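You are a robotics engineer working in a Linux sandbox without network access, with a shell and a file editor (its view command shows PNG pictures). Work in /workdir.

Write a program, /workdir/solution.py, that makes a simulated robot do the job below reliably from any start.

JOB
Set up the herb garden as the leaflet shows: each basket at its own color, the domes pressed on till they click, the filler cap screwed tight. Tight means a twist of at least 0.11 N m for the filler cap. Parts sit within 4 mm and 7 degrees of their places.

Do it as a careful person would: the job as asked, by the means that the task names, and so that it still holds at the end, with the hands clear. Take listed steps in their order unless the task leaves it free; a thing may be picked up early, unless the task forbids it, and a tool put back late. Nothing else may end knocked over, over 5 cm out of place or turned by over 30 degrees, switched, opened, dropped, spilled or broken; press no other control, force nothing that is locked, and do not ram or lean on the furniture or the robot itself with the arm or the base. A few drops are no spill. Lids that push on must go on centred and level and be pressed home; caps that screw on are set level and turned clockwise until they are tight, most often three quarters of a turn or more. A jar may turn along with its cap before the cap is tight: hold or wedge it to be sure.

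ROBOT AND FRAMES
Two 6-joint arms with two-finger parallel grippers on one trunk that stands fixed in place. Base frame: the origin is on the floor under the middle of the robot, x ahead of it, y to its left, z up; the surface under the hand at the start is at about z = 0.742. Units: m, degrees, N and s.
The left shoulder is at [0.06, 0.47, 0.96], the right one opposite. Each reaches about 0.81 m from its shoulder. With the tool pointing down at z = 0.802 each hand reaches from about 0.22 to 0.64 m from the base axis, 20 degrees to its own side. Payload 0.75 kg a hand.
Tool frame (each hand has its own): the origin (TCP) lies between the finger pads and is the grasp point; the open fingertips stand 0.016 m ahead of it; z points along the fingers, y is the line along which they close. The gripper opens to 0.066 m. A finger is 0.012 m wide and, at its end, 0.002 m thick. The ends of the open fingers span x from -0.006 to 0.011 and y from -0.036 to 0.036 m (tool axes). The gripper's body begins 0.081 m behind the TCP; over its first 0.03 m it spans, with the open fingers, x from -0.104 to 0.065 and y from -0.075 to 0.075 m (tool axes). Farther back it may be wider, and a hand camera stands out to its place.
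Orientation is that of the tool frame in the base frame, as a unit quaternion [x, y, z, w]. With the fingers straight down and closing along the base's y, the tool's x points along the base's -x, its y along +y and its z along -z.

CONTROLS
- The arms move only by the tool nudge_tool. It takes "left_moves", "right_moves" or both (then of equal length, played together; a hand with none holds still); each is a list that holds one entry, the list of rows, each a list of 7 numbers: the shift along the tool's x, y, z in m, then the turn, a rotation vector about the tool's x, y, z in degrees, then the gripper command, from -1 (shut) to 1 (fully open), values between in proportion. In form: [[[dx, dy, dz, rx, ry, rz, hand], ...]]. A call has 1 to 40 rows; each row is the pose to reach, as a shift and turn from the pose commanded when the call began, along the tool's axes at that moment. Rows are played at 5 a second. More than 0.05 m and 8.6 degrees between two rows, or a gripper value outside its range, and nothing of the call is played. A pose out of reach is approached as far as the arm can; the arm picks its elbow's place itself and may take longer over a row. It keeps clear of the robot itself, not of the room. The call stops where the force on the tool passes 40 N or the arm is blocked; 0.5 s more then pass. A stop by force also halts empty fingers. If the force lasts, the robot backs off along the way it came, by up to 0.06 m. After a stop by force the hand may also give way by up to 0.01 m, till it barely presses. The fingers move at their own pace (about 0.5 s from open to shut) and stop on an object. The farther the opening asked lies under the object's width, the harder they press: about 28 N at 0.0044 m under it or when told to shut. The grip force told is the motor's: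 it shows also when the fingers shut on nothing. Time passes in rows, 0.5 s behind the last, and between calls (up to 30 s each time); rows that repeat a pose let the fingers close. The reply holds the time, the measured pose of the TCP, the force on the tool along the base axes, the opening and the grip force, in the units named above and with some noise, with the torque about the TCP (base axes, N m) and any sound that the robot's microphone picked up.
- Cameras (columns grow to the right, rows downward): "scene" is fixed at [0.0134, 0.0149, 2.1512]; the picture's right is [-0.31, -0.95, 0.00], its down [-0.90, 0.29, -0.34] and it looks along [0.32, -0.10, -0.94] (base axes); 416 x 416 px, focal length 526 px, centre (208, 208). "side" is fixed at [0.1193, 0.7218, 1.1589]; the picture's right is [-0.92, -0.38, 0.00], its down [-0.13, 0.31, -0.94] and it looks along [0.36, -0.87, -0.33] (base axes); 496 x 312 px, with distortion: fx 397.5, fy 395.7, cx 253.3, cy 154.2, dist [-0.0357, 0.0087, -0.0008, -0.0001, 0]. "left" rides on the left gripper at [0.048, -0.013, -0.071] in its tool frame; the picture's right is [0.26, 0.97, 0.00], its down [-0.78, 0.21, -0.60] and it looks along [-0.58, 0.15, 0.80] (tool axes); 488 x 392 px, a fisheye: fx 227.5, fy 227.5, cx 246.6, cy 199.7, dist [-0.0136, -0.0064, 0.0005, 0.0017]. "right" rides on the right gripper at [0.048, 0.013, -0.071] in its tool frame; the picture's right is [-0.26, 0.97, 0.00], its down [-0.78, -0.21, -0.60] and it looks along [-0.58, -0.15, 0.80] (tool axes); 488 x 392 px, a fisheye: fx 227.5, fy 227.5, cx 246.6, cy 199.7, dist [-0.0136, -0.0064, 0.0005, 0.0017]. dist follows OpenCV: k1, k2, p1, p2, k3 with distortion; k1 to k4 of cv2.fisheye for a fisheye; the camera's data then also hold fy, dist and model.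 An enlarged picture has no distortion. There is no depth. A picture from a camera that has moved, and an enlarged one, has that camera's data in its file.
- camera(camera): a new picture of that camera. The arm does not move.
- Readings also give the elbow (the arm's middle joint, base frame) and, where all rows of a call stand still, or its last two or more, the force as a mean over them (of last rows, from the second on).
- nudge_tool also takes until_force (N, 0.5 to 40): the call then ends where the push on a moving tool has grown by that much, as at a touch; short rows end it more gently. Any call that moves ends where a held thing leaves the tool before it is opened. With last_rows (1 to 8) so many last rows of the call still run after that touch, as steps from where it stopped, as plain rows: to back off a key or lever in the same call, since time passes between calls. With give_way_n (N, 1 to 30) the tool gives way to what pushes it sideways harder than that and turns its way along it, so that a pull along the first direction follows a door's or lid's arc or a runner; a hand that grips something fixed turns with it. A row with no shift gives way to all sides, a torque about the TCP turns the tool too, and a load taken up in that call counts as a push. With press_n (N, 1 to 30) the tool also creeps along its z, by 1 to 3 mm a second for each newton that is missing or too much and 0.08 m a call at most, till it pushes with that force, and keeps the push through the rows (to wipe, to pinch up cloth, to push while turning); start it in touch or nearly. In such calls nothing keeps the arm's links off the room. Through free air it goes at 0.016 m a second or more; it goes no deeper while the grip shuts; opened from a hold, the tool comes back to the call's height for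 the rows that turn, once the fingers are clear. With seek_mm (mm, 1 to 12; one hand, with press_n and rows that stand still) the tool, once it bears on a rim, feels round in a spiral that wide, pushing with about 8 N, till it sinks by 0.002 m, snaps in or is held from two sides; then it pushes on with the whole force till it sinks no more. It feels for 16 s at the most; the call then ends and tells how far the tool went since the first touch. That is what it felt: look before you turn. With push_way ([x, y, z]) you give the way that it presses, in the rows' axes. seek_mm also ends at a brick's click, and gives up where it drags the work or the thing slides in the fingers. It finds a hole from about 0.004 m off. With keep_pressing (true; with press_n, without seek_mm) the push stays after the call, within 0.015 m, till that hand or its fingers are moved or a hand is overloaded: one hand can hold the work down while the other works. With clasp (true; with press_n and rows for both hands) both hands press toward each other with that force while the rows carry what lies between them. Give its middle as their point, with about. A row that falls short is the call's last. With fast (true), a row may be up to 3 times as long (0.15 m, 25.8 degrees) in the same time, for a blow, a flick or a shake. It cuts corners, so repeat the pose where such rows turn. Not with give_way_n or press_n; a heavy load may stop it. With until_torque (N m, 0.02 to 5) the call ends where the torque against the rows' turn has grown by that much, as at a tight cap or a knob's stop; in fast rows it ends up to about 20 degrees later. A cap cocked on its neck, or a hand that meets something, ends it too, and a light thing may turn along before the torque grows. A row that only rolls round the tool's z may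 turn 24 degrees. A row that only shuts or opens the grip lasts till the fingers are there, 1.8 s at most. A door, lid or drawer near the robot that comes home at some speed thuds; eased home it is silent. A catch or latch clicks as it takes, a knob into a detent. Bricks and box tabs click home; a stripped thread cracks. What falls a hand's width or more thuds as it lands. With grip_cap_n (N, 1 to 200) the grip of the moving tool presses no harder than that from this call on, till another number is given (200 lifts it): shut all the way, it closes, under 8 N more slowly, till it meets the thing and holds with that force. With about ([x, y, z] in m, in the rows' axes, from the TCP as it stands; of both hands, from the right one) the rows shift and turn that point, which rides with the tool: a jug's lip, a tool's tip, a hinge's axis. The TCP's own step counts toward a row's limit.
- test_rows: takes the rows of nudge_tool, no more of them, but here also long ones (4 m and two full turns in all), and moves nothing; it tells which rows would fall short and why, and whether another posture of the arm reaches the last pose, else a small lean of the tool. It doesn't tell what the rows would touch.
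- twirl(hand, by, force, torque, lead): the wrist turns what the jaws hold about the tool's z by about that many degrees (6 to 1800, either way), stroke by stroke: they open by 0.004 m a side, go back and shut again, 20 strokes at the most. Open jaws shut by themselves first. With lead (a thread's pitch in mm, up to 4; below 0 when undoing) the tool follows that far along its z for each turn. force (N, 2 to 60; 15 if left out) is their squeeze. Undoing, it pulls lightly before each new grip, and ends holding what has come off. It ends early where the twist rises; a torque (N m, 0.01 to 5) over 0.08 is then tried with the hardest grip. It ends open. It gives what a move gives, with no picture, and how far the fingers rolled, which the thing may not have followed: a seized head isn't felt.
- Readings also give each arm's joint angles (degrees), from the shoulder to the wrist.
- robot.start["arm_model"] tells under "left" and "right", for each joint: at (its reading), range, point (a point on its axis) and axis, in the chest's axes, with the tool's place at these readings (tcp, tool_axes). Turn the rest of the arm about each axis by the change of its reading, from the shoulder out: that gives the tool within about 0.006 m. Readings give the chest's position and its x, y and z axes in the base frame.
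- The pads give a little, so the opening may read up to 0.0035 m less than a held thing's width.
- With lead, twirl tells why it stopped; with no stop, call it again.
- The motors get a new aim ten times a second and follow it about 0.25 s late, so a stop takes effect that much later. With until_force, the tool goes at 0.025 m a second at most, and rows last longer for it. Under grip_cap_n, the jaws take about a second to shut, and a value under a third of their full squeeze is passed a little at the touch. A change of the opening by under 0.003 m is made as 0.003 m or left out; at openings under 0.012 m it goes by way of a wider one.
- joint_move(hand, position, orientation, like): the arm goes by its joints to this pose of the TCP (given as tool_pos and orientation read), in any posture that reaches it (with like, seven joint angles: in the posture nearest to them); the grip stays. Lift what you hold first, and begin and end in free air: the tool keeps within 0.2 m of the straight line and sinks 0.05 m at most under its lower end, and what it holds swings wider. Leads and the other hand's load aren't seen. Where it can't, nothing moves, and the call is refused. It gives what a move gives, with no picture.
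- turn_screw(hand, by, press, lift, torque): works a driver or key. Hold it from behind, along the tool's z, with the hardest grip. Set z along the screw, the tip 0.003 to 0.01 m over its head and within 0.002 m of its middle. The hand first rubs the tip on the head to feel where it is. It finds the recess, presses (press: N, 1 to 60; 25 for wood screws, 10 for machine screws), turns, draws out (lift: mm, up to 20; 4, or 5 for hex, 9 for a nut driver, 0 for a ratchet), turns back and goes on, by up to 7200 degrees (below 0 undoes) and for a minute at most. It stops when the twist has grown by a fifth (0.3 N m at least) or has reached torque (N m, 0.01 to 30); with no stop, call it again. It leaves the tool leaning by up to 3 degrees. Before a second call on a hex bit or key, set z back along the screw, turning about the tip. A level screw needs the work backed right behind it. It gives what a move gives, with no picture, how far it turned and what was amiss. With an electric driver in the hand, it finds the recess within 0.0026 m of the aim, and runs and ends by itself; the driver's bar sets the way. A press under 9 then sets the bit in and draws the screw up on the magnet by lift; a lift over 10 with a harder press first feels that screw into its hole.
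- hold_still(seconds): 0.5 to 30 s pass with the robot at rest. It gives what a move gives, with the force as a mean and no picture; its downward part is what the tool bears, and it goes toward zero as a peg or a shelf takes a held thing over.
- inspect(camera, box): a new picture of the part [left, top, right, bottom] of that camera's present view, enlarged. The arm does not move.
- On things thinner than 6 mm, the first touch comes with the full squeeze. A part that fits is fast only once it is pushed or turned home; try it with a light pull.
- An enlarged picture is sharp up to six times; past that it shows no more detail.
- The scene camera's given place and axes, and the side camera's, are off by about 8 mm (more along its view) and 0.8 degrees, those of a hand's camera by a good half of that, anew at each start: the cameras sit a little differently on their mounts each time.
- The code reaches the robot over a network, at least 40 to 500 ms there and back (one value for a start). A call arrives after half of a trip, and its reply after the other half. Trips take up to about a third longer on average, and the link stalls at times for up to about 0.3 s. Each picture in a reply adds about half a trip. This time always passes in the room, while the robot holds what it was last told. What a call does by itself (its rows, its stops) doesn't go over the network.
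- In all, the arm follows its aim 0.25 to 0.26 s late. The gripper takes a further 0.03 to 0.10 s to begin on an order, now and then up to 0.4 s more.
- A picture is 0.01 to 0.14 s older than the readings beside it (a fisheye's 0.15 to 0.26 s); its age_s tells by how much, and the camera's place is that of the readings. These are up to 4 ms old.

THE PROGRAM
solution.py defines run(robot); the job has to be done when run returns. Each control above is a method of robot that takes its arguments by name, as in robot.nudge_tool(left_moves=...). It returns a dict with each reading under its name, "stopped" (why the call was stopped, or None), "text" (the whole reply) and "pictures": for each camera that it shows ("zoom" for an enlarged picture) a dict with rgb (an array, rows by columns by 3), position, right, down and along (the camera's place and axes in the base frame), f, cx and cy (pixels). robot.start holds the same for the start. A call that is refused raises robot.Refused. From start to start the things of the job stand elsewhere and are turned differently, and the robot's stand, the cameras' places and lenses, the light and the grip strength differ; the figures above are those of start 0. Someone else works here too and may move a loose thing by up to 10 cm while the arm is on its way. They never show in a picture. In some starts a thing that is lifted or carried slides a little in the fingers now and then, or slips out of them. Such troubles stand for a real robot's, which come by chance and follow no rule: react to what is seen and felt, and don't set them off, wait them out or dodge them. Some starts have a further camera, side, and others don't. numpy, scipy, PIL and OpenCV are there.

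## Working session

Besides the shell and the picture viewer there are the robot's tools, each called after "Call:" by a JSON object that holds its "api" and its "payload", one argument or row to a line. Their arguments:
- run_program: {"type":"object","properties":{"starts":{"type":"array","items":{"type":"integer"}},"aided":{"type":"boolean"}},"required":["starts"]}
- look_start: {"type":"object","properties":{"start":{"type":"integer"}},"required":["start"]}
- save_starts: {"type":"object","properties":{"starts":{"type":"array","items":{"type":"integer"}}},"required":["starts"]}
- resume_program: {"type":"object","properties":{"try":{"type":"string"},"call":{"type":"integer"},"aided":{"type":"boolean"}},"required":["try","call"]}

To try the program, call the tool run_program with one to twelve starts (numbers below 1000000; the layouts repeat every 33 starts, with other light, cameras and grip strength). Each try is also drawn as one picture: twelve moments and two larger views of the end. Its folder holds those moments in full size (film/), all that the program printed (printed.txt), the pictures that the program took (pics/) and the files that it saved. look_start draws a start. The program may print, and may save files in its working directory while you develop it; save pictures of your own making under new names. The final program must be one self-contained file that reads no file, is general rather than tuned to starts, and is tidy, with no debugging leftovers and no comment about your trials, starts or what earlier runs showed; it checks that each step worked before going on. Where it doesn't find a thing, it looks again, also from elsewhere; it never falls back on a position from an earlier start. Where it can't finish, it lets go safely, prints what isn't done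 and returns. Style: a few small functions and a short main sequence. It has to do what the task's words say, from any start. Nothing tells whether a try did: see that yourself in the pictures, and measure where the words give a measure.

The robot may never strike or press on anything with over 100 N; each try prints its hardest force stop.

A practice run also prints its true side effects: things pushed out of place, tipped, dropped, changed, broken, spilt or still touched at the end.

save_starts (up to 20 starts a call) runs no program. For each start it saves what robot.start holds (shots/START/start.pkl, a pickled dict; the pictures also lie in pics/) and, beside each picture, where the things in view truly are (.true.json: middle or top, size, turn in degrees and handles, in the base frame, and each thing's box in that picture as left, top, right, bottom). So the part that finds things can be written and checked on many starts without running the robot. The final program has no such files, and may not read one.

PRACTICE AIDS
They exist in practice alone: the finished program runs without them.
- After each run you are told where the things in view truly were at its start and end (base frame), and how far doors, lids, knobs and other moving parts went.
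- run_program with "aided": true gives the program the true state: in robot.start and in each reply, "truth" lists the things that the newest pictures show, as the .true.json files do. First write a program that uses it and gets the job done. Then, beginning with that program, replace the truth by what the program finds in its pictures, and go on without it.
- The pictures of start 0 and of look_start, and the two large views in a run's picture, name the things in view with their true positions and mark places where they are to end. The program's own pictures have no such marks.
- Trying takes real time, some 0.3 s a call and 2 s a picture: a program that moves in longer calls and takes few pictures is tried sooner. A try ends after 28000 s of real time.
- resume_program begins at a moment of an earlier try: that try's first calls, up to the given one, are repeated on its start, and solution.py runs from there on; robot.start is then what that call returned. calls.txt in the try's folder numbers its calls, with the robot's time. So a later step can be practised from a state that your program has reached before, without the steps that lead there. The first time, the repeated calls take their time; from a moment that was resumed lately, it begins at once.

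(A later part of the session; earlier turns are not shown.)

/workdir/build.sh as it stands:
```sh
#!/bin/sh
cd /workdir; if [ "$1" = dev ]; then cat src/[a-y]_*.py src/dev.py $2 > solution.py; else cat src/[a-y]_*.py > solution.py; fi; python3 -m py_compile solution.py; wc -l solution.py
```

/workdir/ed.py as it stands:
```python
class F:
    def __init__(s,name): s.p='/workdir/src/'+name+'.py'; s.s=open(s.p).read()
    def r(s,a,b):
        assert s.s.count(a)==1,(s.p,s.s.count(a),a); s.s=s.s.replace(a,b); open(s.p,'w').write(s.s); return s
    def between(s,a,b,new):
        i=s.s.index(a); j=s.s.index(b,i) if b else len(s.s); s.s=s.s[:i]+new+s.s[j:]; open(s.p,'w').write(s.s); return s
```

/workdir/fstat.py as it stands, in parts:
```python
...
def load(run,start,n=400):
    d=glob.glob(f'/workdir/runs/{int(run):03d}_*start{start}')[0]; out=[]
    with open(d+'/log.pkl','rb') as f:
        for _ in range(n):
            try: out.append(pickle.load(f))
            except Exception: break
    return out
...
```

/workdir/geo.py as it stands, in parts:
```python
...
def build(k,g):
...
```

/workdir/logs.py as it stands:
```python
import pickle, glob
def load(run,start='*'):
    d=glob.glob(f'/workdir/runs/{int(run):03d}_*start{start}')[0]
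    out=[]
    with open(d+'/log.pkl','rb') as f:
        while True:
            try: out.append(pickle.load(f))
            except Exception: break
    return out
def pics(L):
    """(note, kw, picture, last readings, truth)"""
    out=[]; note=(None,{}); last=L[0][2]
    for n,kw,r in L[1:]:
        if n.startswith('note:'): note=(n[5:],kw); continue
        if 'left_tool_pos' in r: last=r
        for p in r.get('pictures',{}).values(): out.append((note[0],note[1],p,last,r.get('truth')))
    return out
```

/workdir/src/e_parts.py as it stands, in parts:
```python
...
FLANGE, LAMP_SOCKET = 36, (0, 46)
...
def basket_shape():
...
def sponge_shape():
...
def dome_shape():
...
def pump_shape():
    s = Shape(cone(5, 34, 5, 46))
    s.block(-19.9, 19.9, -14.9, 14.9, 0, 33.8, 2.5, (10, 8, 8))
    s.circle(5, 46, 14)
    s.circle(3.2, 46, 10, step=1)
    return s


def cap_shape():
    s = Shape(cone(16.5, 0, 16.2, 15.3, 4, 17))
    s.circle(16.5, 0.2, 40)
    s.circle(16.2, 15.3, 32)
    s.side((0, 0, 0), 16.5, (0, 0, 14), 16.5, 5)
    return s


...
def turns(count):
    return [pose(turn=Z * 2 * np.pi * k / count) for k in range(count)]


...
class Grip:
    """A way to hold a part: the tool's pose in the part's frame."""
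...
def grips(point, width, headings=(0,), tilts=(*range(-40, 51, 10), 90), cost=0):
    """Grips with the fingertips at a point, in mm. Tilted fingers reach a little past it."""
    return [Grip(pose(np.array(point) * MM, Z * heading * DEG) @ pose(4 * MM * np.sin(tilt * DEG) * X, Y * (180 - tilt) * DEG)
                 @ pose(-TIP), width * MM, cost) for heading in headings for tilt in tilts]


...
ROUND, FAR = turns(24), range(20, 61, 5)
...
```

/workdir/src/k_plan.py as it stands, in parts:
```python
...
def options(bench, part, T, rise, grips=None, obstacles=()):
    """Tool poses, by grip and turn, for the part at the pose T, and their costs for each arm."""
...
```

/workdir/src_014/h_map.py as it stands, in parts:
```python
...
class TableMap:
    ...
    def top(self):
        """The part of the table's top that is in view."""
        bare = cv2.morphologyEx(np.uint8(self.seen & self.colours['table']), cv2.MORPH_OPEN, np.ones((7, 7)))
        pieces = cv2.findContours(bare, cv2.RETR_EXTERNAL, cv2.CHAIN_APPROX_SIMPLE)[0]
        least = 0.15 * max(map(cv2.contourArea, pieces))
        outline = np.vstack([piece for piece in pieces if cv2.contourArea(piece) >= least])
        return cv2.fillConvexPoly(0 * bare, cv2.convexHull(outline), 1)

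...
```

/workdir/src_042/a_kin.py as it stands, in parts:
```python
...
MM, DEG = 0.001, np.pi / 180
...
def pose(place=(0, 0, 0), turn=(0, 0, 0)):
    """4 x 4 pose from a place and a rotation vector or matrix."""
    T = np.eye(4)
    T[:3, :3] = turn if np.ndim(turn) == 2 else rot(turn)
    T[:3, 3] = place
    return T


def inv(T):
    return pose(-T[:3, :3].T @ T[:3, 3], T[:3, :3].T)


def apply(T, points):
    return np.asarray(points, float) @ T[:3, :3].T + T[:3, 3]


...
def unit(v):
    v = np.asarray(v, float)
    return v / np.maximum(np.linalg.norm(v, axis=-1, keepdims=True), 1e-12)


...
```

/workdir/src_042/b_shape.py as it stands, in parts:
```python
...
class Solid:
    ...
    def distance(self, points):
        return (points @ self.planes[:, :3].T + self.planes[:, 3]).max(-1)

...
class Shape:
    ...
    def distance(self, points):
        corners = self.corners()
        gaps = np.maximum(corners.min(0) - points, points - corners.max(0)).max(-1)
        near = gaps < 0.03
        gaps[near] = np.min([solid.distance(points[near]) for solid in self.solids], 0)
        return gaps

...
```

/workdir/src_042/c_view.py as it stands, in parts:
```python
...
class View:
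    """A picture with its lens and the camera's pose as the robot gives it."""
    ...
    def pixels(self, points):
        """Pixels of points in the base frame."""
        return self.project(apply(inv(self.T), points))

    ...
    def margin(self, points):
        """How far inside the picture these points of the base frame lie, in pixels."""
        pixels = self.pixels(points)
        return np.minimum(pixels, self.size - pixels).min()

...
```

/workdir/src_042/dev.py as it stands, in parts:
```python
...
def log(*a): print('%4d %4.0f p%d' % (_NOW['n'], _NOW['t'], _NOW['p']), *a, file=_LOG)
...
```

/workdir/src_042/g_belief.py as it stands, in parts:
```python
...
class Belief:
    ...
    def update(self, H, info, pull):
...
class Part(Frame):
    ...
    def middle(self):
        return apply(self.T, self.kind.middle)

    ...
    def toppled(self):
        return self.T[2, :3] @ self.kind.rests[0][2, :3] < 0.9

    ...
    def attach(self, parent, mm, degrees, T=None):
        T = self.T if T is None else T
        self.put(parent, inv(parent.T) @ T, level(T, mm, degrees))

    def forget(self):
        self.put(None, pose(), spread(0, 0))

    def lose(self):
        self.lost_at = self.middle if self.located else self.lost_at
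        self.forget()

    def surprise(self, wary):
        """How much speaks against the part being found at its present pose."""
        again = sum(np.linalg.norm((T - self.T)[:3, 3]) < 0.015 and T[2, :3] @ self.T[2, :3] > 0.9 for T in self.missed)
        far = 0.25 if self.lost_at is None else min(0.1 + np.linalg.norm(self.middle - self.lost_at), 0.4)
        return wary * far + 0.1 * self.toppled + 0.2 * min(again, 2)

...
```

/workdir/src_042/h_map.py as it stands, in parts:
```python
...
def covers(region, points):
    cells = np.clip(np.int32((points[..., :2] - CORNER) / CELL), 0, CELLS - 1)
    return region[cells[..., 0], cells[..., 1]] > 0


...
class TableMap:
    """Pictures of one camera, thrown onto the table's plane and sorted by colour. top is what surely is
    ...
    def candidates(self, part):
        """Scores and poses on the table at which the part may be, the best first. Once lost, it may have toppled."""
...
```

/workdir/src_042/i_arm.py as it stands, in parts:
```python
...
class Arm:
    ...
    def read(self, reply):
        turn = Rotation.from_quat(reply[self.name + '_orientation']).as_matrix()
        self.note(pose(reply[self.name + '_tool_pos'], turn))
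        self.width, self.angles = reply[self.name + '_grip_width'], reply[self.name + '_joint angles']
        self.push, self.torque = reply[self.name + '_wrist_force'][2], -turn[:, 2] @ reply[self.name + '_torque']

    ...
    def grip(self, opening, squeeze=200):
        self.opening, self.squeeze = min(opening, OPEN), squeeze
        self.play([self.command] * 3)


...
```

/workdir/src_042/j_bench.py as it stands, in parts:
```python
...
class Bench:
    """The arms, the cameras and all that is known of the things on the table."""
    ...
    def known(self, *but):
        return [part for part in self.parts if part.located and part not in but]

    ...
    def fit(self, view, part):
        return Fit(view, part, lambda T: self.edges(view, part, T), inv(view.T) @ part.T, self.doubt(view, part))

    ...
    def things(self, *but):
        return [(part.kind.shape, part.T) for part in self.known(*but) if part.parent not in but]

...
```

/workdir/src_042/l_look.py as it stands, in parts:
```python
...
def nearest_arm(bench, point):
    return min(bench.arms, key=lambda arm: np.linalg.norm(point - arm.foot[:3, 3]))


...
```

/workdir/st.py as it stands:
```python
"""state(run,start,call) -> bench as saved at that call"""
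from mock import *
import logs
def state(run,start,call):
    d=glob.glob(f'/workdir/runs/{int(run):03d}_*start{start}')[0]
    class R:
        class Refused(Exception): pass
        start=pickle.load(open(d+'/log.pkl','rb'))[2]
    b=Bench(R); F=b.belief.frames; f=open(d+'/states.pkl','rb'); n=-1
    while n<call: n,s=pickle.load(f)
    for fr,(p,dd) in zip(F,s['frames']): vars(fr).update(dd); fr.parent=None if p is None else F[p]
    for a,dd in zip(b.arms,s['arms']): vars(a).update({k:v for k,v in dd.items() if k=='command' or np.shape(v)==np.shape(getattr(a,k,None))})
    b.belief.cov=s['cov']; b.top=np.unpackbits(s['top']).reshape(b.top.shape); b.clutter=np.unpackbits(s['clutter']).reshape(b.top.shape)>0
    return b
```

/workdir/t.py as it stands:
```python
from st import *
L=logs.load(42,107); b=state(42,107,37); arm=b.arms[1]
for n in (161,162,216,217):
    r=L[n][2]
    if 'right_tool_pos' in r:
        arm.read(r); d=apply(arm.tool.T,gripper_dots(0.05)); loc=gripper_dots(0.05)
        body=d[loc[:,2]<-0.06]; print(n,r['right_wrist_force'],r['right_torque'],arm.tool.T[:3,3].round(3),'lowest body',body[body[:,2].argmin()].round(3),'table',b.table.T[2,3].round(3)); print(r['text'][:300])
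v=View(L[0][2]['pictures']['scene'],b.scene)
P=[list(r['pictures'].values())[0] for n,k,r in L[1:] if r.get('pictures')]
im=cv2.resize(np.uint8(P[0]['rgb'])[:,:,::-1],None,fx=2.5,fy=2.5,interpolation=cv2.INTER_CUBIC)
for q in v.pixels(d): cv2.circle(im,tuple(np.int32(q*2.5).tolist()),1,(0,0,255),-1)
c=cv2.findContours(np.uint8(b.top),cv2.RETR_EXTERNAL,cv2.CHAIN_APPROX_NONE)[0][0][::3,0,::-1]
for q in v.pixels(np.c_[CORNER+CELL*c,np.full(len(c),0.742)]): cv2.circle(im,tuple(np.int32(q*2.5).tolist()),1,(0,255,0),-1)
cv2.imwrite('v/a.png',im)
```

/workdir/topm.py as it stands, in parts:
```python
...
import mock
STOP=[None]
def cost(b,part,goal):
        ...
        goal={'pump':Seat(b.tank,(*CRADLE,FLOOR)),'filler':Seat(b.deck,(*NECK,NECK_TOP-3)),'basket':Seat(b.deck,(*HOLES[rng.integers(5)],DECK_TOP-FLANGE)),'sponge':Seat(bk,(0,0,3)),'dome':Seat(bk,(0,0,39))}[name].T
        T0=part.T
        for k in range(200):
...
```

```bash
cd /workdir && python3 - <<'E'
s=open('topm.py').read()
i=s.index("        T0=part.T")
s=s[:i]+'''        for part in [p for p in b.parts if p.kind is part.kind and p.parent is b.table]:
          T0=part.T
          for rep in range(5 if name in('pump','filler') else 1):
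            for k in range(200):
                T=pose(np.r_[T0[:2,3]+rng.normal(0,.02,2),b.table.T[2,3]],Z*rng.uniform(0,7))@part.kind.rests[rng.integers(1,len(part.kind.rests))]
                if covers(b.top,apply(T,part.kind.middle)) and min(s.distance(apply(inv(U)@T,part.kind.shape.dots)).min() for s,U in b.things(part))>0: break
            part.attach(b.table,1,1,T); c=options(b,part,part.T,0.03)[1].min(); N[name]=N.get(name,0)+1
            if c>30:
                near=sorted((round(p.kind.shape.distance(apply(inv(p.T)@T,part.kind.shape.dots)).min()/MM),p.name) for p in b.known(part))[:2]
                o=(part.middle-nearest_arm(b,part.middle).foot[:3,3])[:2]
                print(start,name,'%.0f'%c,part.middle[:2],'dist %.2f'%np.hypot(*o),'axis.out %.1f'%(unit(o)@T[:2,2]),near)
          part.attach(b.table,1,1,T0)
print(N)
'''
open('t.py','w').write(s.replace("STOP=[None]","N={}"))
E
python3 t.py 42:{105,106,108,110,111,112,113,114,115,116} 37:{92,93,94,95,96,98,99,100}
```

```text
105 pump inf [ 0.24 -0.28] dist 0.26 axis.out 0.2 [(19, 'green basket'), (71, 'blue basket')]
105 pump inf [ 0.24 -0.3 ] dist 0.25 axis.out -1.0 [(18, 'green basket'), (56, 'blue basket')]
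105 pump inf [ 0.24 -0.28] dist 0.26 axis.out 0.1 [(25, 'green basket'), (69, 'blue basket')]
105 pump inf [ 0.22 -0.3 ] dist 0.23 axis.out 0.5 [(39, 'green basket'), (51, 'blue basket')]
105 dome inf [0.59 0.01] dist 0.70 axis.out 1.0 [(56, 'tank'), (66, 'leaflet')]
106 pump inf [ 0.59 -0.01] dist 0.70 axis.out 0.3 [(44, 'sponge'), (49, 'tank')]
106 pump inf [ 0.54 -0.01] dist 0.67 axis.out -0.4 [(6, 'tank'), (47, 'sponge')]
106 pump inf [ 0.55 -0.01] dist 0.67 axis.out -0.9 [(21, 'tank'), (44, 'sponge')]
106 pump inf [ 0.53 -0.01] dist 0.66 axis.out -0.8 [(1, 'tank'), (47, 'sponge')]
108 pump inf [ 0.64 -0.23] dist 0.62 axis.out -0.2 [(14, 'sponge'), (47, 'leaflet')]
108 pump inf [ 0.64 -0.27] dist 0.62 axis.out 0.9 [(42, 'sponge'), (49, 'leaflet')]
108 pump inf [ 0.64 -0.27] dist 0.61 axis.out 0.9 [(45, 'sponge'), (46, 'leaflet')]
108 dome inf [0.68 0.1 ] dist 0.72 axis.out 0.4 [(61, 'dome'), (75, 'dome')]
110 pump inf [ 0.41 -0.12] dist 0.49 axis.out -1.0 [(5, 'blue basket'), (13, 'sponge')]
111 pump inf [ 0.3 -0.1] dist 0.44 axis.out -0.9 [(1, 'yellow basket'), (17, 'orange basket')]
111 sponge inf [ 0.62 -0.04] dist 0.71 axis.out 0.5 [(16, 'leaflet'), (70, 'tank')]
111 sponge inf [0.55 0.03] dist 0.66 axis.out 0.8 [(21, 'sponge'), (30, 'tank')]
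112 filler inf [ 0.36 -0.29] dist 0.35 axis.out 0.3 [(6, 'tank'), (27, 'deck')]
112 filler inf [ 0.3  -0.23] dist 0.34 axis.out -0.0 [(8, 'orange basket'), (31, 'purple basket')]
112 sponge inf [ 0.59 -0.08] dist 0.66 axis.out -0.9 [(22, 'leaflet'), (34, 'tank')]
112 sponge inf [ 0.55 -0.24] dist 0.54 axis.out -1.0 [(17, 'tank'), (29, 'sponge')]
112 sponge inf [ 0.57 -0.32] dist 0.53 axis.out 1.0 [(12, 'leaflet'), (51, 'deck')]
114 pump inf [ 0.46 -0.17] dist 0.50 axis.out -1.0 [(30, 'filler cap'), (30, 'sponge')]
115 sponge inf [ 0.41 -0.2 ] dist 0.44 axis.out 0.2 [(7, 'tank'), (30, 'blue basket')]
115 sponge inf [ 0.66 -0.15] dist 0.68 axis.out -0.3 [(42, 'leaflet'), (48, 'tank')]
115 dome inf [0.6  0.01] dist 0.71 axis.out 0.8 [(10, 'dome'), (26, 'tank')]
116 sponge inf [ 0.61 -0.03] dist 0.70 axis.out 1.0 [(41, 'tank'), (48, 'leaflet')]
116 dome inf [ 0.59 -0.01] dist 0.70 axis.out -0.5 [(20, 'sponge'), (31, 'tank')]
92 sponge inf [0.56 0.  ] dist 0.69 axis.out 0.1 [(30, 'tank'), (51, 'deck')]
92 sponge inf [0.5  0.09] dist 0.58 axis.out 0.9 [(19, 'tank'), (33, 'sponge')]
93 pump inf [ 0.55 -0.1 ] dist 0.61 axis.out -0.8 [(6, 'tank'), (59, 'sponge')]
93 pump inf [ 0.61 -0.05] dist 0.69 axis.out 1.0 [(37, 'leaflet'), (49, 'tank')]
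93 pump inf [ 0.62 -0.07] dist 0.68 axis.out 0.6 [(35, 'leaflet'), (50, 'tank')]
93 pump inf [ 0.58 -0.04] dist 0.68 axis.out 0.8 [(27, 'tank'), (70, 'leaflet')]
93 pump inf [ 0.61 -0.11] dist 0.66 axis.out 0.3 [(40, 'tank'), (46, 'leaflet')]
93 sponge inf [ 0.38 -0.17] dist 0.44 axis.out 0.5 [(7, 'tank'), (31, 'orange basket')]
94 pump inf [ 0.34 -0.37] dist 0.30 axis.out -1.0 [(12, 'blue basket'), (30, 'green basket')]
95 sponge inf [ 0.62 -0.05] dist 0.70 axis.out -0.8 [(29, 'tank'), (37, 'leaflet')]
98 pump inf [ 0.58 -0.18] dist 0.60 axis.out 0.5 [(32, 'tank'), (64, 'blue basket')]
98 pump inf [ 0.59 -0.15] dist 0.62 axis.out 0.7 [(11, 'tank'), (74, 'blue basket')]
98 pump inf [ 0.57 -0.16] dist 0.60 axis.out 1.0 [(16, 'tank'), (49, 'blue basket')]
99 pump inf [ 0.33 -0.28] dist 0.33 axis.out -1.0 [(19, 'blue basket'), (38, 'sponge')]
99 dome inf [0.6  0.01] dist 0.71 axis.out 1.0 [(30, 'tank'), (32, 'deck')]
100 pump inf [ 0.62 -0.28] dist 0.59 axis.out 1.0 [(9, 'leaflet'), (62, 'tank')]
100 pump inf [ 0.63 -0.27] dist 0.60 axis.out 1.0 [(4, 'leaflet'), (68, 'tank')]
100 sponge inf [ 0.57 -0.16] dist 0.59 axis.out -1.0 [(29, 'tank'), (36, 'deck')]
{'pump': 90, 'filler': 90, 'basket': 90, 'sponge': 90, 'dome': 90}
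```

```bash
cd /workdir && for d in runs/0{29,30,31,32,33,34,35,37,42}_*; do [ -f $d/dev.txt ] && { s=$(grep -E "TROUBLE|FOUND" $d/dev.txt | sed -E 's/ +/ /g; s/^ ?[0-9]+ [0-9]+ p[0-9]+ //; s/TROUBLE //; s/stopped in row [0-9]+ \([a-z ]*\): //; s/;.*//; s/\(the read.*//; s/\[[^]]*\] \[/[/' | head -6 | tr '\n' '|' | cut -c1-230); [ -n "$s" ] && echo "${d:5:3}:${d##*start} $s"; }; done
```

```text
029:63 no grip reaches both the part and its place|FOUND deck table [-0. 0. 1.]|no grip reaches both the part and its place|FOUND deck table [-0. 0. 1.]|no grip reaches both the part and its place|FOUND deck table [-0. 0. 1.]|
029:65 it is not where it was|FOUND pump table [-0. 0. 1.]|it is not where it was|FOUND sponge table [0. 1. 0.07]|no grip reaches both the part and its place|FOUND sponge table [0. 1. 0.07]|
029:66 it is not where it was|FOUND green basket table [-0. 0. 1.]|the held thing left the tool|FOUND post table [0. 1. 0.]|
029:68 it is not where it was|FOUND orange basket table [0. 0. 1.]|it is not between the fingers|FOUND sponge table [0. 0. 1.]|
029:69 it does not show in the hand|FOUND pump table [-0. -0. 1.]|it has shifted too far in the fingers|the force on the tool passed its limit at 45 N |the force on the tool passed its limit at 44 N |the force on the tool passed its limi
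033:63 it is not where it was|FOUND green basket table [-0. 0. 1.]|it does not show in its place|FOUND sponge orange basket [-0. -0.01 1. ]|
034:70 it is not where it was|FOUND green basket table [ 0. -0. 1.]|
034:71 something is in the way|FOUND post table [-0. 1. 0.]|something is in the way|FOUND post table [ 0. 1. -0.]|the held thing left the tool|FOUND lamp table [-0. -0. 1.]|
034:74 it is not where it was|FOUND pump table [-0. -0. 1.]|it does not show in its place|FOUND sponge purple basket [0. 0.01 1. ]|
034:75 no grip reaches both the part and its place|no camera shows the post|FOUND post table [ 0. 1. -0.]|no grip reaches both the part and its place|no camera shows the post|FOUND post table [0. 1. 0.]|
034:76 it does not show in its place|FOUND filler cap deck [ 0.12 -0. 0.99]|it is not between the fingers|FOUND yellow basket table [0. 0. 1.]|
034:80 it does not show in its place|FOUND sponge orange basket [-0. 0.01 1. ]|
035:79 it does not show in its place|FOUND sponge table [0. 1. 0.07]|no grip reaches both the part and its place|
035:82 it is not where it was|FOUND purple basket table [-0. 0. 1.]|
035:83 it has shifted too far in the fingers|FOUND lamp table [-0. 0. 1.]|
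035:84 it does not show in its place|FOUND purple basket deck [-0.01 0.01 1. ]|it does not show in its place|FOUND sponge orange basket [-0. 0. 1.]|
035:87 the fingers did not close on it|FOUND green basket table [0. 0. 1.]|
035:88 it has shifted too far in the fingers|FOUND dome table [-0. 0. 1.]|it does not go down|FOUND dome table [-0. 0. 1.]|
035:89 it is not where it was|FOUND pump table [-0. 0. 1.]|the force on the tool passed its limit at 41 N |FOUND filler cap deck [-0.02 0.01 1. ]|the held thing left the tool|FOUND post table [0. 1. 0.]|
037:100 it is not where it was|FOUND dome table [-0. -0. 1.]|
037:103 it is not where it was|FOUND dome table [ 0. -0. 1.]|
037:93 it is not between the fingers|FOUND deck table [-0. 0. 1.]|
037:95 the held thing left the tool|FOUND pump table [0. 0. 1.]|
037:97 no grip reaches both the part and its place|FOUND dome table [-0. 0. 1.]|no grip reaches both the part and its place|FOUND dome table [-0. 1. -0.]|no grip reaches both the part and its place|FOUND dome table [-0. 1. -0.]|
037:98 it is not where it was|FOUND pump table [-0. 0. 1.]|
037:99 the held thing left the tool|FOUND post table [0. 1. 0.]|
042:105 it is not where it was|FOUND green basket table [ 0. -0. 1.]|
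042:107 the held thing left the tool|FOUND pump table [-0. 1. -0.]|no grip reaches both the part and its place|FOUND pump table [ 0. -0. 1.]|it is not where it was|FOUND pump table [-0. 1. -0.]|
042:108 it is not where it was|FOUND dome table [0. 0. 1.]|
042:109 it is not where it was|FOUND dome table [ 0. 1. -0.]|no grip reaches both the part and its place|FOUND dome table [-0. 1. -0.]|it is not where it was|FOUND dome table [-0. 1. -0.]|
042:110 the force on the tool passed its limit at 40 N |FOUND filler cap deck [0.01 0. 1. ]|
042:112 the held thing left the tool|FOUND lamp table [-0. 0. 1.]|
042:113 the held thing left the tool|FOUND filler cap deck [ 0.01 -0.01 1. ]|
042:114 it is not where it was|FOUND filler cap table [0. 0. 1.]|
042:115 it is not between the fingers|FOUND green basket table [-0. 0. 1.]|
```

```bash
cd /workdir && python3 - <<'E'
from ed import F
F('e_parts').r("tilts=(*range(-40, 51, 10), 90), cost=0)","tilts=range(-40, 51, 10), cost=0)").r('''class Kind:
''','''def side_grips(height, width, headings=(0,)):
    """Grips across a part that has toppled."""
    return grips((0, 0, height), width, headings, (70, 90, -90, -110, -130), 2)


def end_grips(length, tilts=(0,)):
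    """Grips on the foot and the top of a part that has toppled."""
    lying = pose(length / 2 * MM * Z, X * np.pi / 2)
    return [Grip(lying @ grip.T, grip.width, 8) for grip in grips((0, 0, -3), length, (0, 180), tilts)]


class Kind:
''').r("""            + grips((0, 0, 38), 10, range(0, 180, 30), (0, 10, 20), 3)
            + grips((0, 0, 41), 10, range(0, 180, 30), FAR, 4), weight=0.6, depth=8,
            feet=""","""            + grips((0, 0, 38), 10, range(0, 180, 30), (0, 10, 20), 3) + grips((0, 0, 41), 10, range(0, 180, 30), FAR, 4)
            + side_grips(17, 40, (90,)) + side_grips(17, 30) + end_grips(46, range(-90, 90, 15)), weight=0.6, depth=8,
            feet=""").r("grips((0, 0, 8), 33), squeeze","grips((0, 0, 8), 33) + side_grips(8, 33), squeeze").r("""
              + grips((0, 0, 18), 27, tilts=[90]), squeeze=15""",""" + side_grips(18, 27),
              squeeze=15""").r("""23.6, tilts=FAR, cost=3),
              squeeze=6,""","""23.6, tilts=FAR, cost=3)
              + side_grips(38, 23.6) + end_grips(56), squeeze=6,""").r("38, tilts=FAR, cost=3),","38, tilts=FAR, cost=3) + side_grips(12, 38),").r("grips((0, 0, -3), length, (0, 180), tilts)]","grips((0, 0, 0), length, (0, 180), tilts)]").r("Grip(lying @ grip.T, grip.width, 8)","Grip(lying @ grip.T @ pose(3 * MM * Z), grip.width, 8)")
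E
python3 t.py 42:{105,106,108,110,111,112,113,114,115,116} 37:{92,93,94,95,96,98,99,100}
```

```text
106 pump inf [ 0.54 -0.01] dist 0.67 axis.out -0.4 [(6, 'tank'), (47, 'sponge')]
106 pump inf [ 0.55 -0.01] dist 0.67 axis.out -0.9 [(21, 'tank'), (44, 'sponge')]
106 pump inf [ 0.53 -0.01] dist 0.66 axis.out -0.8 [(1, 'tank'), (47, 'sponge')]
108 dome inf [0.68 0.1 ] dist 0.72 axis.out 0.4 [(61, 'dome'), (75, 'dome')]
116 sponge inf [ 0.61 -0.03] dist 0.70 axis.out 1.0 [(41, 'tank'), (48, 'leaflet')]
116 dome inf [ 0.59 -0.01] dist 0.70 axis.out -0.5 [(20, 'sponge'), (31, 'tank')]
93 pump inf [ 0.61 -0.05] dist 0.69 axis.out 1.0 [(37, 'leaflet'), (49, 'tank')]
93 pump inf [ 0.62 -0.07] dist 0.68 axis.out 0.6 [(35, 'leaflet'), (50, 'tank')]
93 pump inf [ 0.58 -0.04] dist 0.68 axis.out 0.8 [(27, 'tank'), (70, 'leaflet')]
93 pump inf [ 0.61 -0.11] dist 0.66 axis.out 0.3 [(40, 'tank'), (46, 'leaflet')]
95 sponge inf [ 0.62 -0.05] dist 0.70 axis.out -0.8 [(29, 'tank'), (37, 'leaflet')]
{'pump': 90, 'filler': 90, 'basket': 90, 'sponge': 90, 'dome': 90}
```

```bash
cd /workdir && python3 - <<'E'
from ed import F
e=F('e_parts')
e.between('class Kind:','        self.shape, self.alike','''class Kind:
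    """What is known of a sort of part: alike are the turns that leave it the same; its weight and the squeeze
    that it bears are in N. Its feet are the points that go into its seat, by depth and with so much play, in mm.
    On its way in, its leading edge dips by lean degrees, along x and y; a part that goes over its seat dips the other
    edge. rests are the turns in degrees with which it can lie on the table, the usual one first, and fallen more grips
    for the others. Soft parts give in a grip."""

    def __init__(self, shape, alike, ways=(), weight=0, squeeze=28, soft=False, depth=0, play=1, feet=(0 * X,),
                 lean=(0, 0), rests=(0 * X,), fallen=()):
''').r("        self.rests = [self.lying(turn * DEG) for turn in rests]\n","        self.rests, self.fallen = [self.lying(turn * DEG) for turn in rests], list(fallen)\n")
e.between('PUMP = Kind','DECK = Kind','''PUMP = Kind(pump_shape(), turns(2), grips((0, 0, 24), 40, (90,)) + grips((0, 0, 24), 30)
            + grips((0, 0, 38), 10, range(0, 180, 30), (0, 10, 20), 3) + grips((0, 0, 41), 10, range(0, 180, 30), FAR, 4),
            weight=0.6, depth=8, feet=((-20, 0, 0), (20, 0, 0)), lean=(4, 5), rests=(0 * X, 90 * X, 90 * Y),
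            fallen=side_grips(17, 40, 90) + side_grips(17, 30) + end_grips(46, range(-90, 90, 15)))
''').between('CAP = Kind','POST = Kind','''CAP = Kind(cap_shape(), ROUND, grips((0, 0, 8), 33), squeeze=18, depth=3, rests=(0 * X, 90 * X), fallen=side_grips(8, 33))
BASKET = Kind(basket_shape(), ROUND, grips((0, 0, 45), 31) + grips((0, 0, 46), 31, tilts=FAR, cost=2),
              squeeze=15, depth=FLANGE, play=2, rests=(0 * X, 76.6 * X), fallen=side_grips(18, 27))
SPONGE = Kind(sponge_shape(), ROUND, grips((0, 0, 47), 23.6) + grips((-2, 0, 51), 23.6, tilts=FAR, cost=3), squeeze=6,
              soft=True, depth=47, play=2.5, rests=(0 * X, 86 * X), fallen=side_grips(38, 23.6) + end_grips(56))
DOME = Kind(dome_shape(), ROUND, grips((0, 0, 14), 38) + grips((-1, 0, 17), 38, tilts=FAR, cost=3), squeeze=8,
            soft=True, depth=11, play=1.2, lean=(-10, -10), rests=(0 * X, 90 * X), fallen=side_grips(12, 38))
''').r("def side_grips(height, width, headings=(0,)):","def side_grips(height, width, heading=0):").r("width, headings, (70,","width, [heading], (70,")
F('g_belief').r('''    def loosen(self, cov):
        free''','''    @property
    def grips(self):
        return self.kind.grips + (self.kind.fallen if self.toppled else [])

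    def loosen(self, cov):
        free''').r("wary * far + 0.1 * self.toppled + 0.2 * min(again, 2)","wary * far + min(0.09 * (again + self.toppled) ** 2, 0.5)")
F('k_plan').r("    grips = grips or part.kind.grips\n","    grips = grips or part.grips\n").r("""part.kind.depth + 0.01)[1].min(2)
""","""part.kind.depth + 0.01)[1].min(2)
    leaving[:, len(part.kind.grips):] = np.inf
""").r("for grip in part.kind.grips])","for grip in part.grips])").r("part.kind.grips[grip]","part.grips[grip]")
F('m_handle').r("part, part.kind.grips[g], inv","part, part.grips[g], inv").r("""    part.lose()
    find_garden""","""    lifted = part.parent is not bench.table
    part.lose()
    find_garden""").r("elif seat and part.tried and not","elif seat and lifted and not").r("> 0.7 and np.isinf","> 0.65 and np.isinf")
F('y_main').r("range(9)","range(12)")
E
python3 -c "
import numpy as np
print(sum([np.True_,np.True_])+np.True_, sum([])+np.True_)"
(cat xr.py; echo "_COUNT=40") > x4.py; ./build.sh dev x4.py
```

```text
3 1
2181 solution.py
```

Call:
{"api": "resume_program", "payload": {
  "try": "042_start109",
  "call": 374
}}

```text
start 109: the program ran to its end; ended at 615 s after 4 calls; force stops 0; side effects: none; picture: runs/043_start109/film.png
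truly, at the start (base frame, m): herb garden tank middle [0.414, -0.152, 0.768], turned -102.0 degrees; garden pump middle [0.364, -0.498, 0.758], turned 177.0 degrees; herb garden deck middle [0.3, 0.152, 0.75], turned -100.0 degrees; green pod basket middle [0.216, -0.297, 0.76], turned 35.0 degrees; peat sponge middle [0.556, -0.149, 0.763], turned 78.0 degrees; yellow pod basket middle [0.302, -0.11, 0.76], turned -59.0 degrees; peat sponge middle [0.306, -0.179, 0.763], turned 85.0 degrees; blue pod basket middle [0.269, -0.401, 0.76], turned -122.0 degrees; peat sponge middle [0.54, -0.373, 0.763], turned 99.0 degrees; purple pod basket middle [0.198, -0.218, 0.76], turned 81.0 degrees; peat sponge middle [0.274, -0.329, 0.763], turned 134.0 degrees; orange pod basket middle [0.216, -0.159, 0.76], turned -103.0 degrees; peat sponge middle [0.503, -0.251, 0.763], turned 60.0 degrees; lamp post middle [0.227, -0.497, 0.743], turned -125.0 degrees; grow lamp middle [0.563, -0.523, 0.751], turned 143.0 degrees; filler cap middle [0.341, -0.393, 0.743], turned 65.0 degrees
truly, at the end (base frame, m): herb garden tank middle [0.414, -0.15, 0.768], turned -103.0 degrees; garden pump middle [0.44, -0.084, 0.764], turned 77.0 degrees; herb garden deck middle [0.402, -0.148, 0.81], turned -103.0 degrees; green pod basket middle [0.416, -0.033, 0.795], turned -158.0 degrees; peat sponge middle [0.416, -0.033, 0.801], turned 93.0 degrees; yellow pod basket middle [0.404, -0.089, 0.795], turned -27.0 degrees; peat sponge middle [0.403, -0.089, 0.801], turned 148.0 degrees; blue pod basket middle [0.391, -0.146, 0.795], turned -90.0 degrees; peat sponge middle [0.364, -0.256, 0.801], turned 160.0 degrees; purple pod basket middle [0.378, -0.202, 0.795], turned 127.0 degrees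; peat sponge middle [0.378, -0.201, 0.801], turned 136.0 degrees; orange pod basket middle [0.364, -0.256, 0.795], turned -73.0 degrees; peat sponge middle [0.391, -0.145, 0.801], turned 77.0 degrees; lamp post middle [0.227, -0.497, 0.743], turned -125.0 degrees; grow lamp middle [0.563, -0.523, 0.751], turned 143.0 degrees; filler cap middle [0.411, -0.253, 0.815], turned 67.0 degrees
/workdir/runs/042_start110 340 yellow
Stopped something is in the way
```

```bash
cd /workdir && cat > res.sh <<'E'
#!/bin/sh
# res.sh try stepcall count [extra.py]
cd /workdir; (cat xr.py; echo "_COUNT=$3"; echo "_which=lambda r: ('/workdir/runs/$1', $2, '')"; [ -n "$4" ] && cat $4) > x4.py; ./build.sh dev x4.py
E
chmod +x res.sh; ./res.sh 042_start109 374 40
```

```text
2182 solution.py
```

Call:
{"api": "resume_program", "payload": {
  "try": "042_start109",
  "call": 374
}}

```text
start 109: the program ran to its end; ended at 1196 s after 332 calls; force stops 0; side effects: none; picture: runs/044_start109/film.png
truly, at the start (base frame, m): herb garden tank middle [0.414, -0.152, 0.768], turned -102.0 degrees; garden pump middle [0.364, -0.498, 0.758], turned 177.0 degrees; herb garden deck middle [0.3, 0.152, 0.75], turned -100.0 degrees; green pod basket middle [0.216, -0.297, 0.76], turned 35.0 degrees; peat sponge middle [0.556, -0.149, 0.763], turned 78.0 degrees; yellow pod basket middle [0.302, -0.11, 0.76], turned -59.0 degrees; peat sponge middle [0.306, -0.179, 0.763], turned 85.0 degrees; blue pod basket middle [0.269, -0.401, 0.76], turned -122.0 degrees; peat sponge middle [0.54, -0.373, 0.763], turned 99.0 degrees; purple pod basket middle [0.198, -0.218, 0.76], turned 81.0 degrees; peat sponge middle [0.274, -0.329, 0.763], turned 134.0 degrees; orange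 pod basket middle [0.216, -0.159, 0.76], turned -103.0 degrees; peat sponge middle [0.503, -0.251, 0.763], turned 60.0 degrees; lamp post middle [0.227, -0.497, 0.743], turned -125.0 degrees; grow lamp middle [0.563, -0.523, 0.751], turned 143.0 degrees; filler cap middle [0.341, -0.393, 0.743], turned 65.0 degrees
truly, at the end (base frame, m): herb garden tank middle [0.414, -0.15, 0.768], turned -103.0 degrees; herb garden deck middle [0.403, -0.147, 0.81], turned -103.0 degrees; green pod basket middle [0.418, -0.034, 0.795], turned -147.0 degrees; peat sponge middle [0.418, -0.033, 0.801], turned 105.0 degrees; yellow pod basket middle [0.406, -0.088, 0.795], turned -23.0 degrees; peat sponge middle [0.405, -0.089, 0.801], turned 151.0 degrees; blue pod basket middle [0.392, -0.145, 0.795], turned -94.0 degrees; peat sponge middle [0.367, -0.255, 0.801], turned 161.0 degrees; purple pod basket middle [0.38, -0.2, 0.795], turned 129.0 degrees; peat sponge middle [0.38, -0.2, 0.801], turned 137.0 degrees; orange pod basket middle [0.368, -0.255, 0.795], turned -72.0 degrees; peat sponge middle [0.392, -0.145, 0.801], turned 74.0 degrees; lamp post middle [0.466, -0.162, 0.845], turned -103.0 degrees; grow lamp middle [0.42, -0.152, 0.912], turned -103.0 degrees; filler cap middle [0.414, -0.252, 0.815], turned 67.0 degrees; pod dome middle [0.406, -0.088, 0.825], turned 49.0 degrees
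/workdir/runs/042_start109 374 
dome: it is not between the fingers
```

```bash
cd /workdir && grep -E "PLAN|TROUBLE|FOUND|PLACED|snap|grip \(0," runs/044_start109/dev.txt | cut -c1-120; grep -A6 "PLAN dome" runs/044_start109/dev.txt | grep -E "fit .* dome" | cut -c1-100;  grep -B8 "not between" runs/044_start109/dev.txt | cut -c1-140; ./res.sh 042_start107 37 2
```

```text
   3  613 p2 PLAN dome [0.44 0.16] left tilt 20 width 0.038 stop None
   9  626 p4    grip (0, 8) w 36.3 5.5
  32  667 p11    TEXT heard: snap
  35  671 p12 PLACED dome [ 1.2  1.3 -0.6 -0.1 -0.2  0.1]
  35  671 p12 PLAN dome [0.54 0.15] left tilt 30 width 0.038 stop None
  42  689 p14    grip (0, 8) w 36.6 5.9
  68  737 p23    TEXT heard: snap
  71  741 p24 PLACED dome [-0.2  0.1  1.7  1.1  0.1 -0.1]
  71  741 p24 PLAN dome [0.6  0.15] left tilt 20 width 0.038 stop [ 0.29 -0.07]
  78  764 p26    grip (0, 8) w 36.3 5.1
  86  778 p29 PLAN dome [ 0.29 -0.07] right tilt 0 width 0.038 stop None
  93  798 p31    grip (0, 8) w 36.6 5.6
 116  829 p38    TEXT heard: snap
 119  832 p39 PLACED dome [ 0.7 -0.3  1.4 -0.1  0.4  0.1]
 119  832 p39 PLAN dome [0.52 0.09] left tilt 10 width 0.038 stop [0.29 0.03]
 125  852 p41 TROUBLE it is not between the fingers
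 152  890 p58 FOUND dome table [0.52 0.09 0.75] [-0.  0.  1.]
 152  890 p58 PLAN dome [0.52 0.09] left tilt -10 width 0.038 stop [0.29 0.03]
 163  913 p62    grip (0, 8) w 36.0 5.3
 171  929 p65 PLAN dome [0.29 0.03] right tilt 0 width 0.038 stop None
 180  950 p68    grip (0, 8) w 36.6 5.8
 201  980 p75    TEXT heard: snap
 204  983 p76 PLACED dome [-0.6  0.2  1.2  0.  -0.1  0. ]
 204  983 p76 PLAN dome [0.42 0.05] left tilt -0 width 0.038 stop [0.29 0.03]
 211 1004 p78    grip (0, 8) w 35.0 5.5
 219 1018 p81 PLAN dome [0.29 0.02] right tilt 10 width 0.038 stop None
 226 1038 p83    grip (0, 8) w 36.3 5.5
 251 1072 p92    TEXT heard: snap
 254 1075 p93 PLACED dome [-0.2  0.7  0.4 -0.3  0.6 -0.2]
 254 1075 p93 PLAN post [ 0.23 -0.5 ] right tilt -40 width 0.022 stop None
 260 1086 p95    grip (0, 28) w 20.8 29.0
 293 1129 p113 PLACED post [ 0.5 -0.5  0.3  0.   0.3  1.2]
 293 1129 p113 PLAN lamp [ 0.56 -0.52] right tilt -0 width 0.030600000000000002 stop None
 300 1148 p115    grip (0, 28) w 30.4 29.3
 326 1181 p129 PLACED lamp [-0.4 -2.4 -1.7  0.9  0.2 -2. ]
   5  620 p3    fit left dome 0.74 102 m 0.41 [-0.9  0.1  0.1  0.   0.  -0. ]
   8  623 p4    fit left dome 0.73 102 m 0.81 [-0.4 -0.4  0.2  0.1 -0.  -0. ]
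  38  683 p13    fit left dome 0.74 102 m 0.61 [-1.4  1.4 -0.   0.   0.  -0. ]
  41  686 p14    fit left dome 0.88 102 m 0.99 [ 0.2  0.2 -0.4 -0.   0.1  0. ]
  74  758 p25    fit left dome 0.81 102 m 0.80 [-1.   1.3 -0.1 -0.   0.  -0. ]
  77  761 p26    fit left dome 0.82 102 m 0.94 [-0.2 -0.  -0.3  0.1 -0.  -0. ]
  89  792 p30    fit right dome 1.00 102 m 1.31 [ 0.8 -0.3 -0.3 -0.2  0.1  0. ]
  92  795 p31    fit right dome 0.99 102 m 1.40 [-0.4  1.1  0.5 -0.  -0.   0. ]
 122  848 p40    fit left dome 0.79 101 m 0.85 [-0.9  1.4 -0.  -0.  -0.  -0. ]
 125  852 p41    fit left dome 0.58 101 m 0.72 [ 0.5 -0.7  0.6  0.1  0.1  0. ]
 155  904 p59    fit left dome 0.65 102 m 0.40 [ 1.5  1.2  0.1  0.  -0.   0. ]
 158  908 p60    fit left dome 0.93 102 m 1.10 [ 0.3  0.5  0.4 -0.1 -0.1  0. ]
 174  943 p66    fit right dome 0.98 102 m 1.25 [-0.8  0.6  0.2  0.2 -0.1 -0. ]
 177  946 p67    fit right dome 0.92 102 m 1.26 [ 0.  -0.1  1.2  0.   0.  -0. ]
 207  998 p77    fit left dome 0.77 102 m 0.92 [-0.8  1.4  0.1  0.   0.  -0. ]
 210 1001 p78    fit left dome 0.83 101 m 1.22 [ 0.2 -0.1  0.  -0.   0.1 -0. ]
 222 1032 p82    fit right dome 0.97 102 m 1.18 [ 0.  -0.7 -0.7  0.   0.2  0. ]
 225 1036 p83    fit right dome 0.93 102 m 1.24 [ 0.  -0.2  0.4 -0.  -0.1  0. ]
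 119  832 p39 STEP dome
 119  832 p39 PLAN dome [0.52 0.09] left tilt 10 width 0.038 stop [0.29 0.03]
 120  843 p39    travel right [ 0.21 -0.58  1.08] miss [ 1.5  -0.29  1.78] q [-36. -32. 115.   0.  97.  -1.]
 121  848 p39    travel left [0.53 0.09 0.81] miss [ 2.32 -0.18 -3.13] q [-38.  56.  48.  -3.  68.  10.]
 122  848 p40    fit left dome 0.79 101 m 0.85 [-0.9  1.4 -0.  -0.  -0.  -0. ]
 123  851 p40    line left miss [-0.61  2.41 -2.78] [ 0.16  0.16 -0.01] F [3.7, -2.9, 1.2] w 47.9 ()
 124  852 p40    line left miss [ 1.97 -1.46  3.28] [-0.37 -0.35  0.14] F [2.7, -0.7, 1.0] w 47.9 0
 125  852 p41    fit left dome 0.58 101 m 0.72 [ 0.5 -0.7  0.6  0.1  0.1  0. ]
 125  852 p41 TROUBLE it is not between the fingers
2182 solution.py
```

Call:
{"api": "resume_program", "payload": {
  "try": "042_start107",
  "call": 37
}}

```text
start 107: the program ran to its end; ended at 247 s after 93 calls; force stops 0; side effects: none; picture: runs/045_start107/film.png
truly, at the start (base frame, m): herb garden tank middle [0.545, 0.011, 0.782], turned 76.0 degrees; garden pump middle [0.304, -0.404, 0.772], turned 30.0 degrees; herb garden deck middle [0.382, 0.367, 0.765], turned -88.0 degrees; green pod basket middle [0.38, -0.074, 0.774], turned 165.0 degrees; peat sponge middle [0.707, 0.249, 0.777], turned -79.0 degrees; yellow pod basket middle [0.311, 0.071, 0.774], turned -83.0 degrees; peat sponge middle [0.411, -0.133, 0.777], turned 44.0 degrees; blue pod basket middle [0.354, -0.208, 0.774], turned -141.0 degrees; peat sponge middle [0.385, 0.073, 0.777], turned 147.0 degrees; purple pod basket middle [0.306, -0.105, 0.774], turned 24.0 degrees; peat sponge middle [0.372, 0.135, 0.777], turned -100.0 degrees; orange pod basket middle [0.284, -0.015, 0.774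], turned -89.0 degrees; peat sponge middle [0.465, -0.382, 0.777], turned -174.0 degrees; lamp post middle [0.344, -0.343, 0.757], turned -97.0 degrees; grow lamp middle [0.581, -0.305, 0.765], turned -97.0 degrees; filler cap middle [0.485, -0.22, 0.758], turned -178.0 degrees
truly, at the end (base frame, m): herb garden tank middle [0.545, 0.011, 0.782], turned 76.0 degrees; herb garden deck middle [0.556, 0.008, 0.825], turned 76.0 degrees; green pod basket middle [0.38, -0.074, 0.774], turned 165.0 degrees; peat sponge middle [0.707, 0.249, 0.777], turned -79.0 degrees; yellow pod basket middle [0.311, 0.071, 0.774], turned -83.0 degrees; peat sponge middle [0.411, -0.133, 0.777], turned 44.0 degrees; blue pod basket middle [0.354, -0.208, 0.774], turned -141.0 degrees; peat sponge middle [0.385, 0.073, 0.777], turned 147.0 degrees; purple pod basket middle [0.306, -0.105, 0.774], turned 24.0 degrees; peat sponge middle [0.372, 0.135, 0.777], turned -100.0 degrees; orange pod basket middle [0.284, -0.015, 0.774], turned -89.0 degrees; peat sponge middle [0.465, -0.382, 0.777], turned -174.0 degrees; lamp post middle [0.344, -0.343, 0.757], turned -97.0 degrees; grow lamp middle [0.581, -0.305, 0.765], turned -97.0 degrees; filler cap middle [0.485, -0.22, 0.758], turned -178.0 degrees; pod dome middle [0.563, 0.302, 0.765], turned 75.0 degrees
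/workdir/runs/042_start107 37 
pump: stopped in row 1 (right hand): the held thing left the tool; the commanded pose is now the measured one
```

```bash
cd /workdir && grep -E "PLAN|TROUBLE|FOUND|PLACED|snap|grip \(0,|fit .* pump" runs/045_start107/dev.txt | cut -c1-120 | head -50; sed -n '/not between/,/FOUND/p' runs/044_start109/dev.txt | cut -c1-110 | grep -v basket
```

```text
   0    0 p0 PLAN pump [ 0.3  -0.41] right tilt 10 width 0.04 stop None
   2   93 p1    fit right pump 0.93 77 m 1.42 [ 0.1  0.6 -0.3 -0.   0.  -0.2]
   5   97 p2    fit right pump 0.83 73 m 1.39 [ 0.2  0.   0.8 -0.1  0.1  0. ]
   6   99 p2    grip (0, 28) w 39.3 25.0
   8  101 p3    fit right pump 0.89 72 m 1.42 [-0.3 -0.4 -1.3 -0.3 -0.1  0.3]
   9  105 p3 TROUBLE stopped in row 1 (right hand): the held thing left the tool; the commanded pose is now the measured
  24  116 p14    fit scene pump 0.99 86 m 1.21 [-0.7 -0.3 -0.   0.  -0.  -9.4]
  24  116 p14 FOUND pump table [ 0.3  -0.4   0.77] [-0.  0.  1.]
  24  116 p14 PLAN pump [ 0.3 -0.4] right tilt 20 width 0.04 stop None
  26  128 p15    fit right pump 0.96 75 m 1.45 [-0.4 -0.6 -0.1  0.  -0.1 -0.6]
  29  132 p16    fit right pump 0.93 74 m 1.48 [-0.3 -0.3  0.4  0.1 -0.1 -0.1]
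  30  133 p16    grip (0, 28) w 39.3 25.1
  32  135 p17    fit right pump 0.90 65 m 1.47 [ 0.7  0.2 -0.1  0.2  0.  -0.7]
  34  142 p18    fit right pump 0.92 55 m 1.40 [ 0.1 -0.2  0.3 -0.6 -0.1  0.2]
  36  145 p19    fit right pump 0.88 37 m 1.16 [-0.1  0.7 -0.3  1.3  0.2  0.4]
  38  147 p20    fit right pump 0.87 38 m 1.22 [-0.2  0.3  0.1  0.2  0.1  0.3]
  43  155 p21    fit right pump 0.88 32 m 1.21 [ 0.1  0.   0.2 -0.3 -0.1 -0.3]
  45  157 p22    fit right pump 0.85 31 m 1.17 [-0.  -0.1  0.1 -0.4  0.1  0.1]
  48  162 p23    fit right pump 0.90 46 m 1.34 [-1.9 -0.1 -2.4 -0.1 -0.5 -1.1]
  48  162 p23 PLACED pump [ 0.3  0.  -0.2 -0.  -0.1 -0.4]
  48  162 p23 PLAN deck [0.38 0.37] left tilt -40 width 0.012 stop None
  55  180 p25    grip (0, 28) w 11.7 24.8
  63  199 p30    fit right pump 0.74 40 m 1.11 [-0.2 -0.6 -1.1 -0.   0.   0.2]
  66  203 p32    fit right pump 0.91 12 m 0.60 [ 0.1 -0.6 -0.3  0.   0.  -0.1]
  69  206 p34    fit right pump 0.90 10 m 0.59 [ 0.  -0.1 -0.1  0.   0.  -0. ]
  72  209 p36    fit right pump 1.00 16 m 0.91 [ 0.1 -0.  -0.  -0.  -0.   0.1]
  87  230 p43 PLACED deck [-0.4 -0.1 -0.2  0.1 -0.1 -0.5]
 125  852 p41 TROUBLE it is not between the fingers
 128  861 p41    travel left [0.21 0.58 1.08] miss [ 1.44 -0.9  -0.54] q [ 36. -32. 116.  -2.  98.   4.]
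 130  861 p43    fit scene tank 0.99 116 m 1.68 [ 0.3 -0.7 -0.5  0.  -0.  -0. ]
 130  861 p43    fit scene deck 0.98 228 m 2.03 [-0.2  0.2 -0.1 -0.   0.   0. ]
 139  861 p52    fit scene dome 0.66 68 m -0.00 [ 1.2 -0.   0.6 -0.   0.   0. ]
 140  870 p52    travel left [0.49 0.11 0.82] miss [-1.17  0.43  1.57] q [-39.  38.  82.  -2.  41.   4.]
 142  873 p53    travel left [0.43 0.16 0.87] miss [1.92 2.5  1.82] q [-38.  17. 113.  -4.  16.   5.]
 144  878 p54    travel left [0.21 0.58 1.08] miss [ 2.25 -0.49  2.07] q [ 36. -32. 115.  -2.  98.   4.]
 145  881 p54    travel right [ 0.29 -0.58  0.98] miss [-0.16  1.38  2.72] q [-24. -10. 117.   0.  83.  -0.]
 147  884 p55    travel right [ 0.53 -0.55  0.98] miss [-3.43 -1.33  4.52] q [-9. 32. 58.  0. 99. -1.]
 149  887 p56    travel right [ 0.5  -0.29  0.98] miss [ 0.33  0.14 -0.75] q [ 22.  34.  56.   0. 100.  -1.]
 151  890 p57    travel right [ 0.39 -0.12  0.98] miss [ 0.78 -0.16  1.32] q [ 47.  34.  56.  -0. 100.  -1.]
 152  890 p58    fit right dome 0.65 103 m 0.13 [-2.6 -1.6 -0.2 -0.   0.   0. ]
 152  890 p58 FOUND dome table [0.52 0.09 0.75] [-0.  0.  1.]
```

```bash
cd /workdir && cat > t2.py <<'E'
from st import *
import st
L=logs.load(44,109)
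d='runs/044_start109'
class R:
    class Refused(Exception): pass
    start=pickle.load(open('runs/042_start109/log.pkl','rb'))[2]
b=Bench(R); F=b.belief.frames; f=open(d+'/states.pkl','rb'); n=-1
while n<119: n,s=pickle.load(f)
for fr,(p,dd) in zip(F,s['frames']): vars(fr).update(dd); fr.parent=None if p is None else F[p]
b.belief.cov=s['cov']; b.top=np.unpackbits(s['top']).reshape(b.top.shape); b.clutter=np.unpackbits(s['clutter']).reshape(b.top.shape)>0
for a in b.arms: a.read(L[128][2])
P=[list(r['pictures'].values())[0] for n,k,r in L[1:] if r.get('pictures')]
whole=View(P[43],b.scene); V=[View(p,b.scene,whole) for p in P[44:52]]
part=min(b.domes,key=lambda p:np.linalg.norm(p.middle[:2]-(.52,.09))); print(part.T[:3,3]/MM); T0=part.T
v=max(V,key=lambda v:v.margin(part.middle)); ft=b.fit(v,part); print('direct',ft.share,ft.count); c=np.int32(v.pixels(part.middle))
cv2.imwrite('v/a.png',cv2.resize(np.uint8(v.rgb[max(c[1]-70,0):c[1]+70,max(c[0]-70,0):c[0]+70,::-1]),None,fx=5,fy=5))
part.lose(); ch=TableMap(V,b)
for sc,T in ch.candidates(part)[:12]:
    part.attach(b.table,(4,4,.1),(.1,.1,5),b.table.T@T); ft=b.fit(max(V,key=lambda v:v.margin(part.middle)),part); print('%.2f'%sc,part.middle/MM,T[2,2].round(1),'%.2f'%ft.share,ft.count,part.surprise(1),covers(b.clutter,part.middle)); part.forget()
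E
python3 t2.py
```

```text
[524.44  87.25 733.55]
direct 0.9140048751076142 104
0.76 [524.42  86.6  752.65] 0.0 0.68 88 0.19340495565368176 False
0.76 [524.67  86.81 752.65] 0.0 0.67 89 0.19338006229640073 False
0.75 [524.97  87.17 752.65] 0.0 0.56 71 0.1933863594504141 False
0.75 [524.79  86.97 752.65] 0.0 0.39 88 0.19337433293400177 False
0.74 [524.51  86.89 752.65] 0.0 0.41 88 0.19336382995744228 False
0.73 [524.92  86.99 752.65] 0.0 0.65 87 0.1933881769790915 False
0.72 [525.58  85.65 752.65] 0.0 0.34 90 0.1938763317324912 False
0.72 [525.35  88.32 752.65] 0.0 0.46 87 0.19362926359458887 False
0.72 [524.42  87.17 752.65] 0.0 0.48 87 0.19334504502006022 False
0.72 [524.67  86.97 752.65] 0.0 0.50 87 0.19336343581329862 False
0.72 [522.69  87.29 752.65] 0.0 0.56 87 0.19377334096591134 False
0.71 [522.69  86.05 752.65] 0.0 0.45 92 0.19395692604188813 False
```

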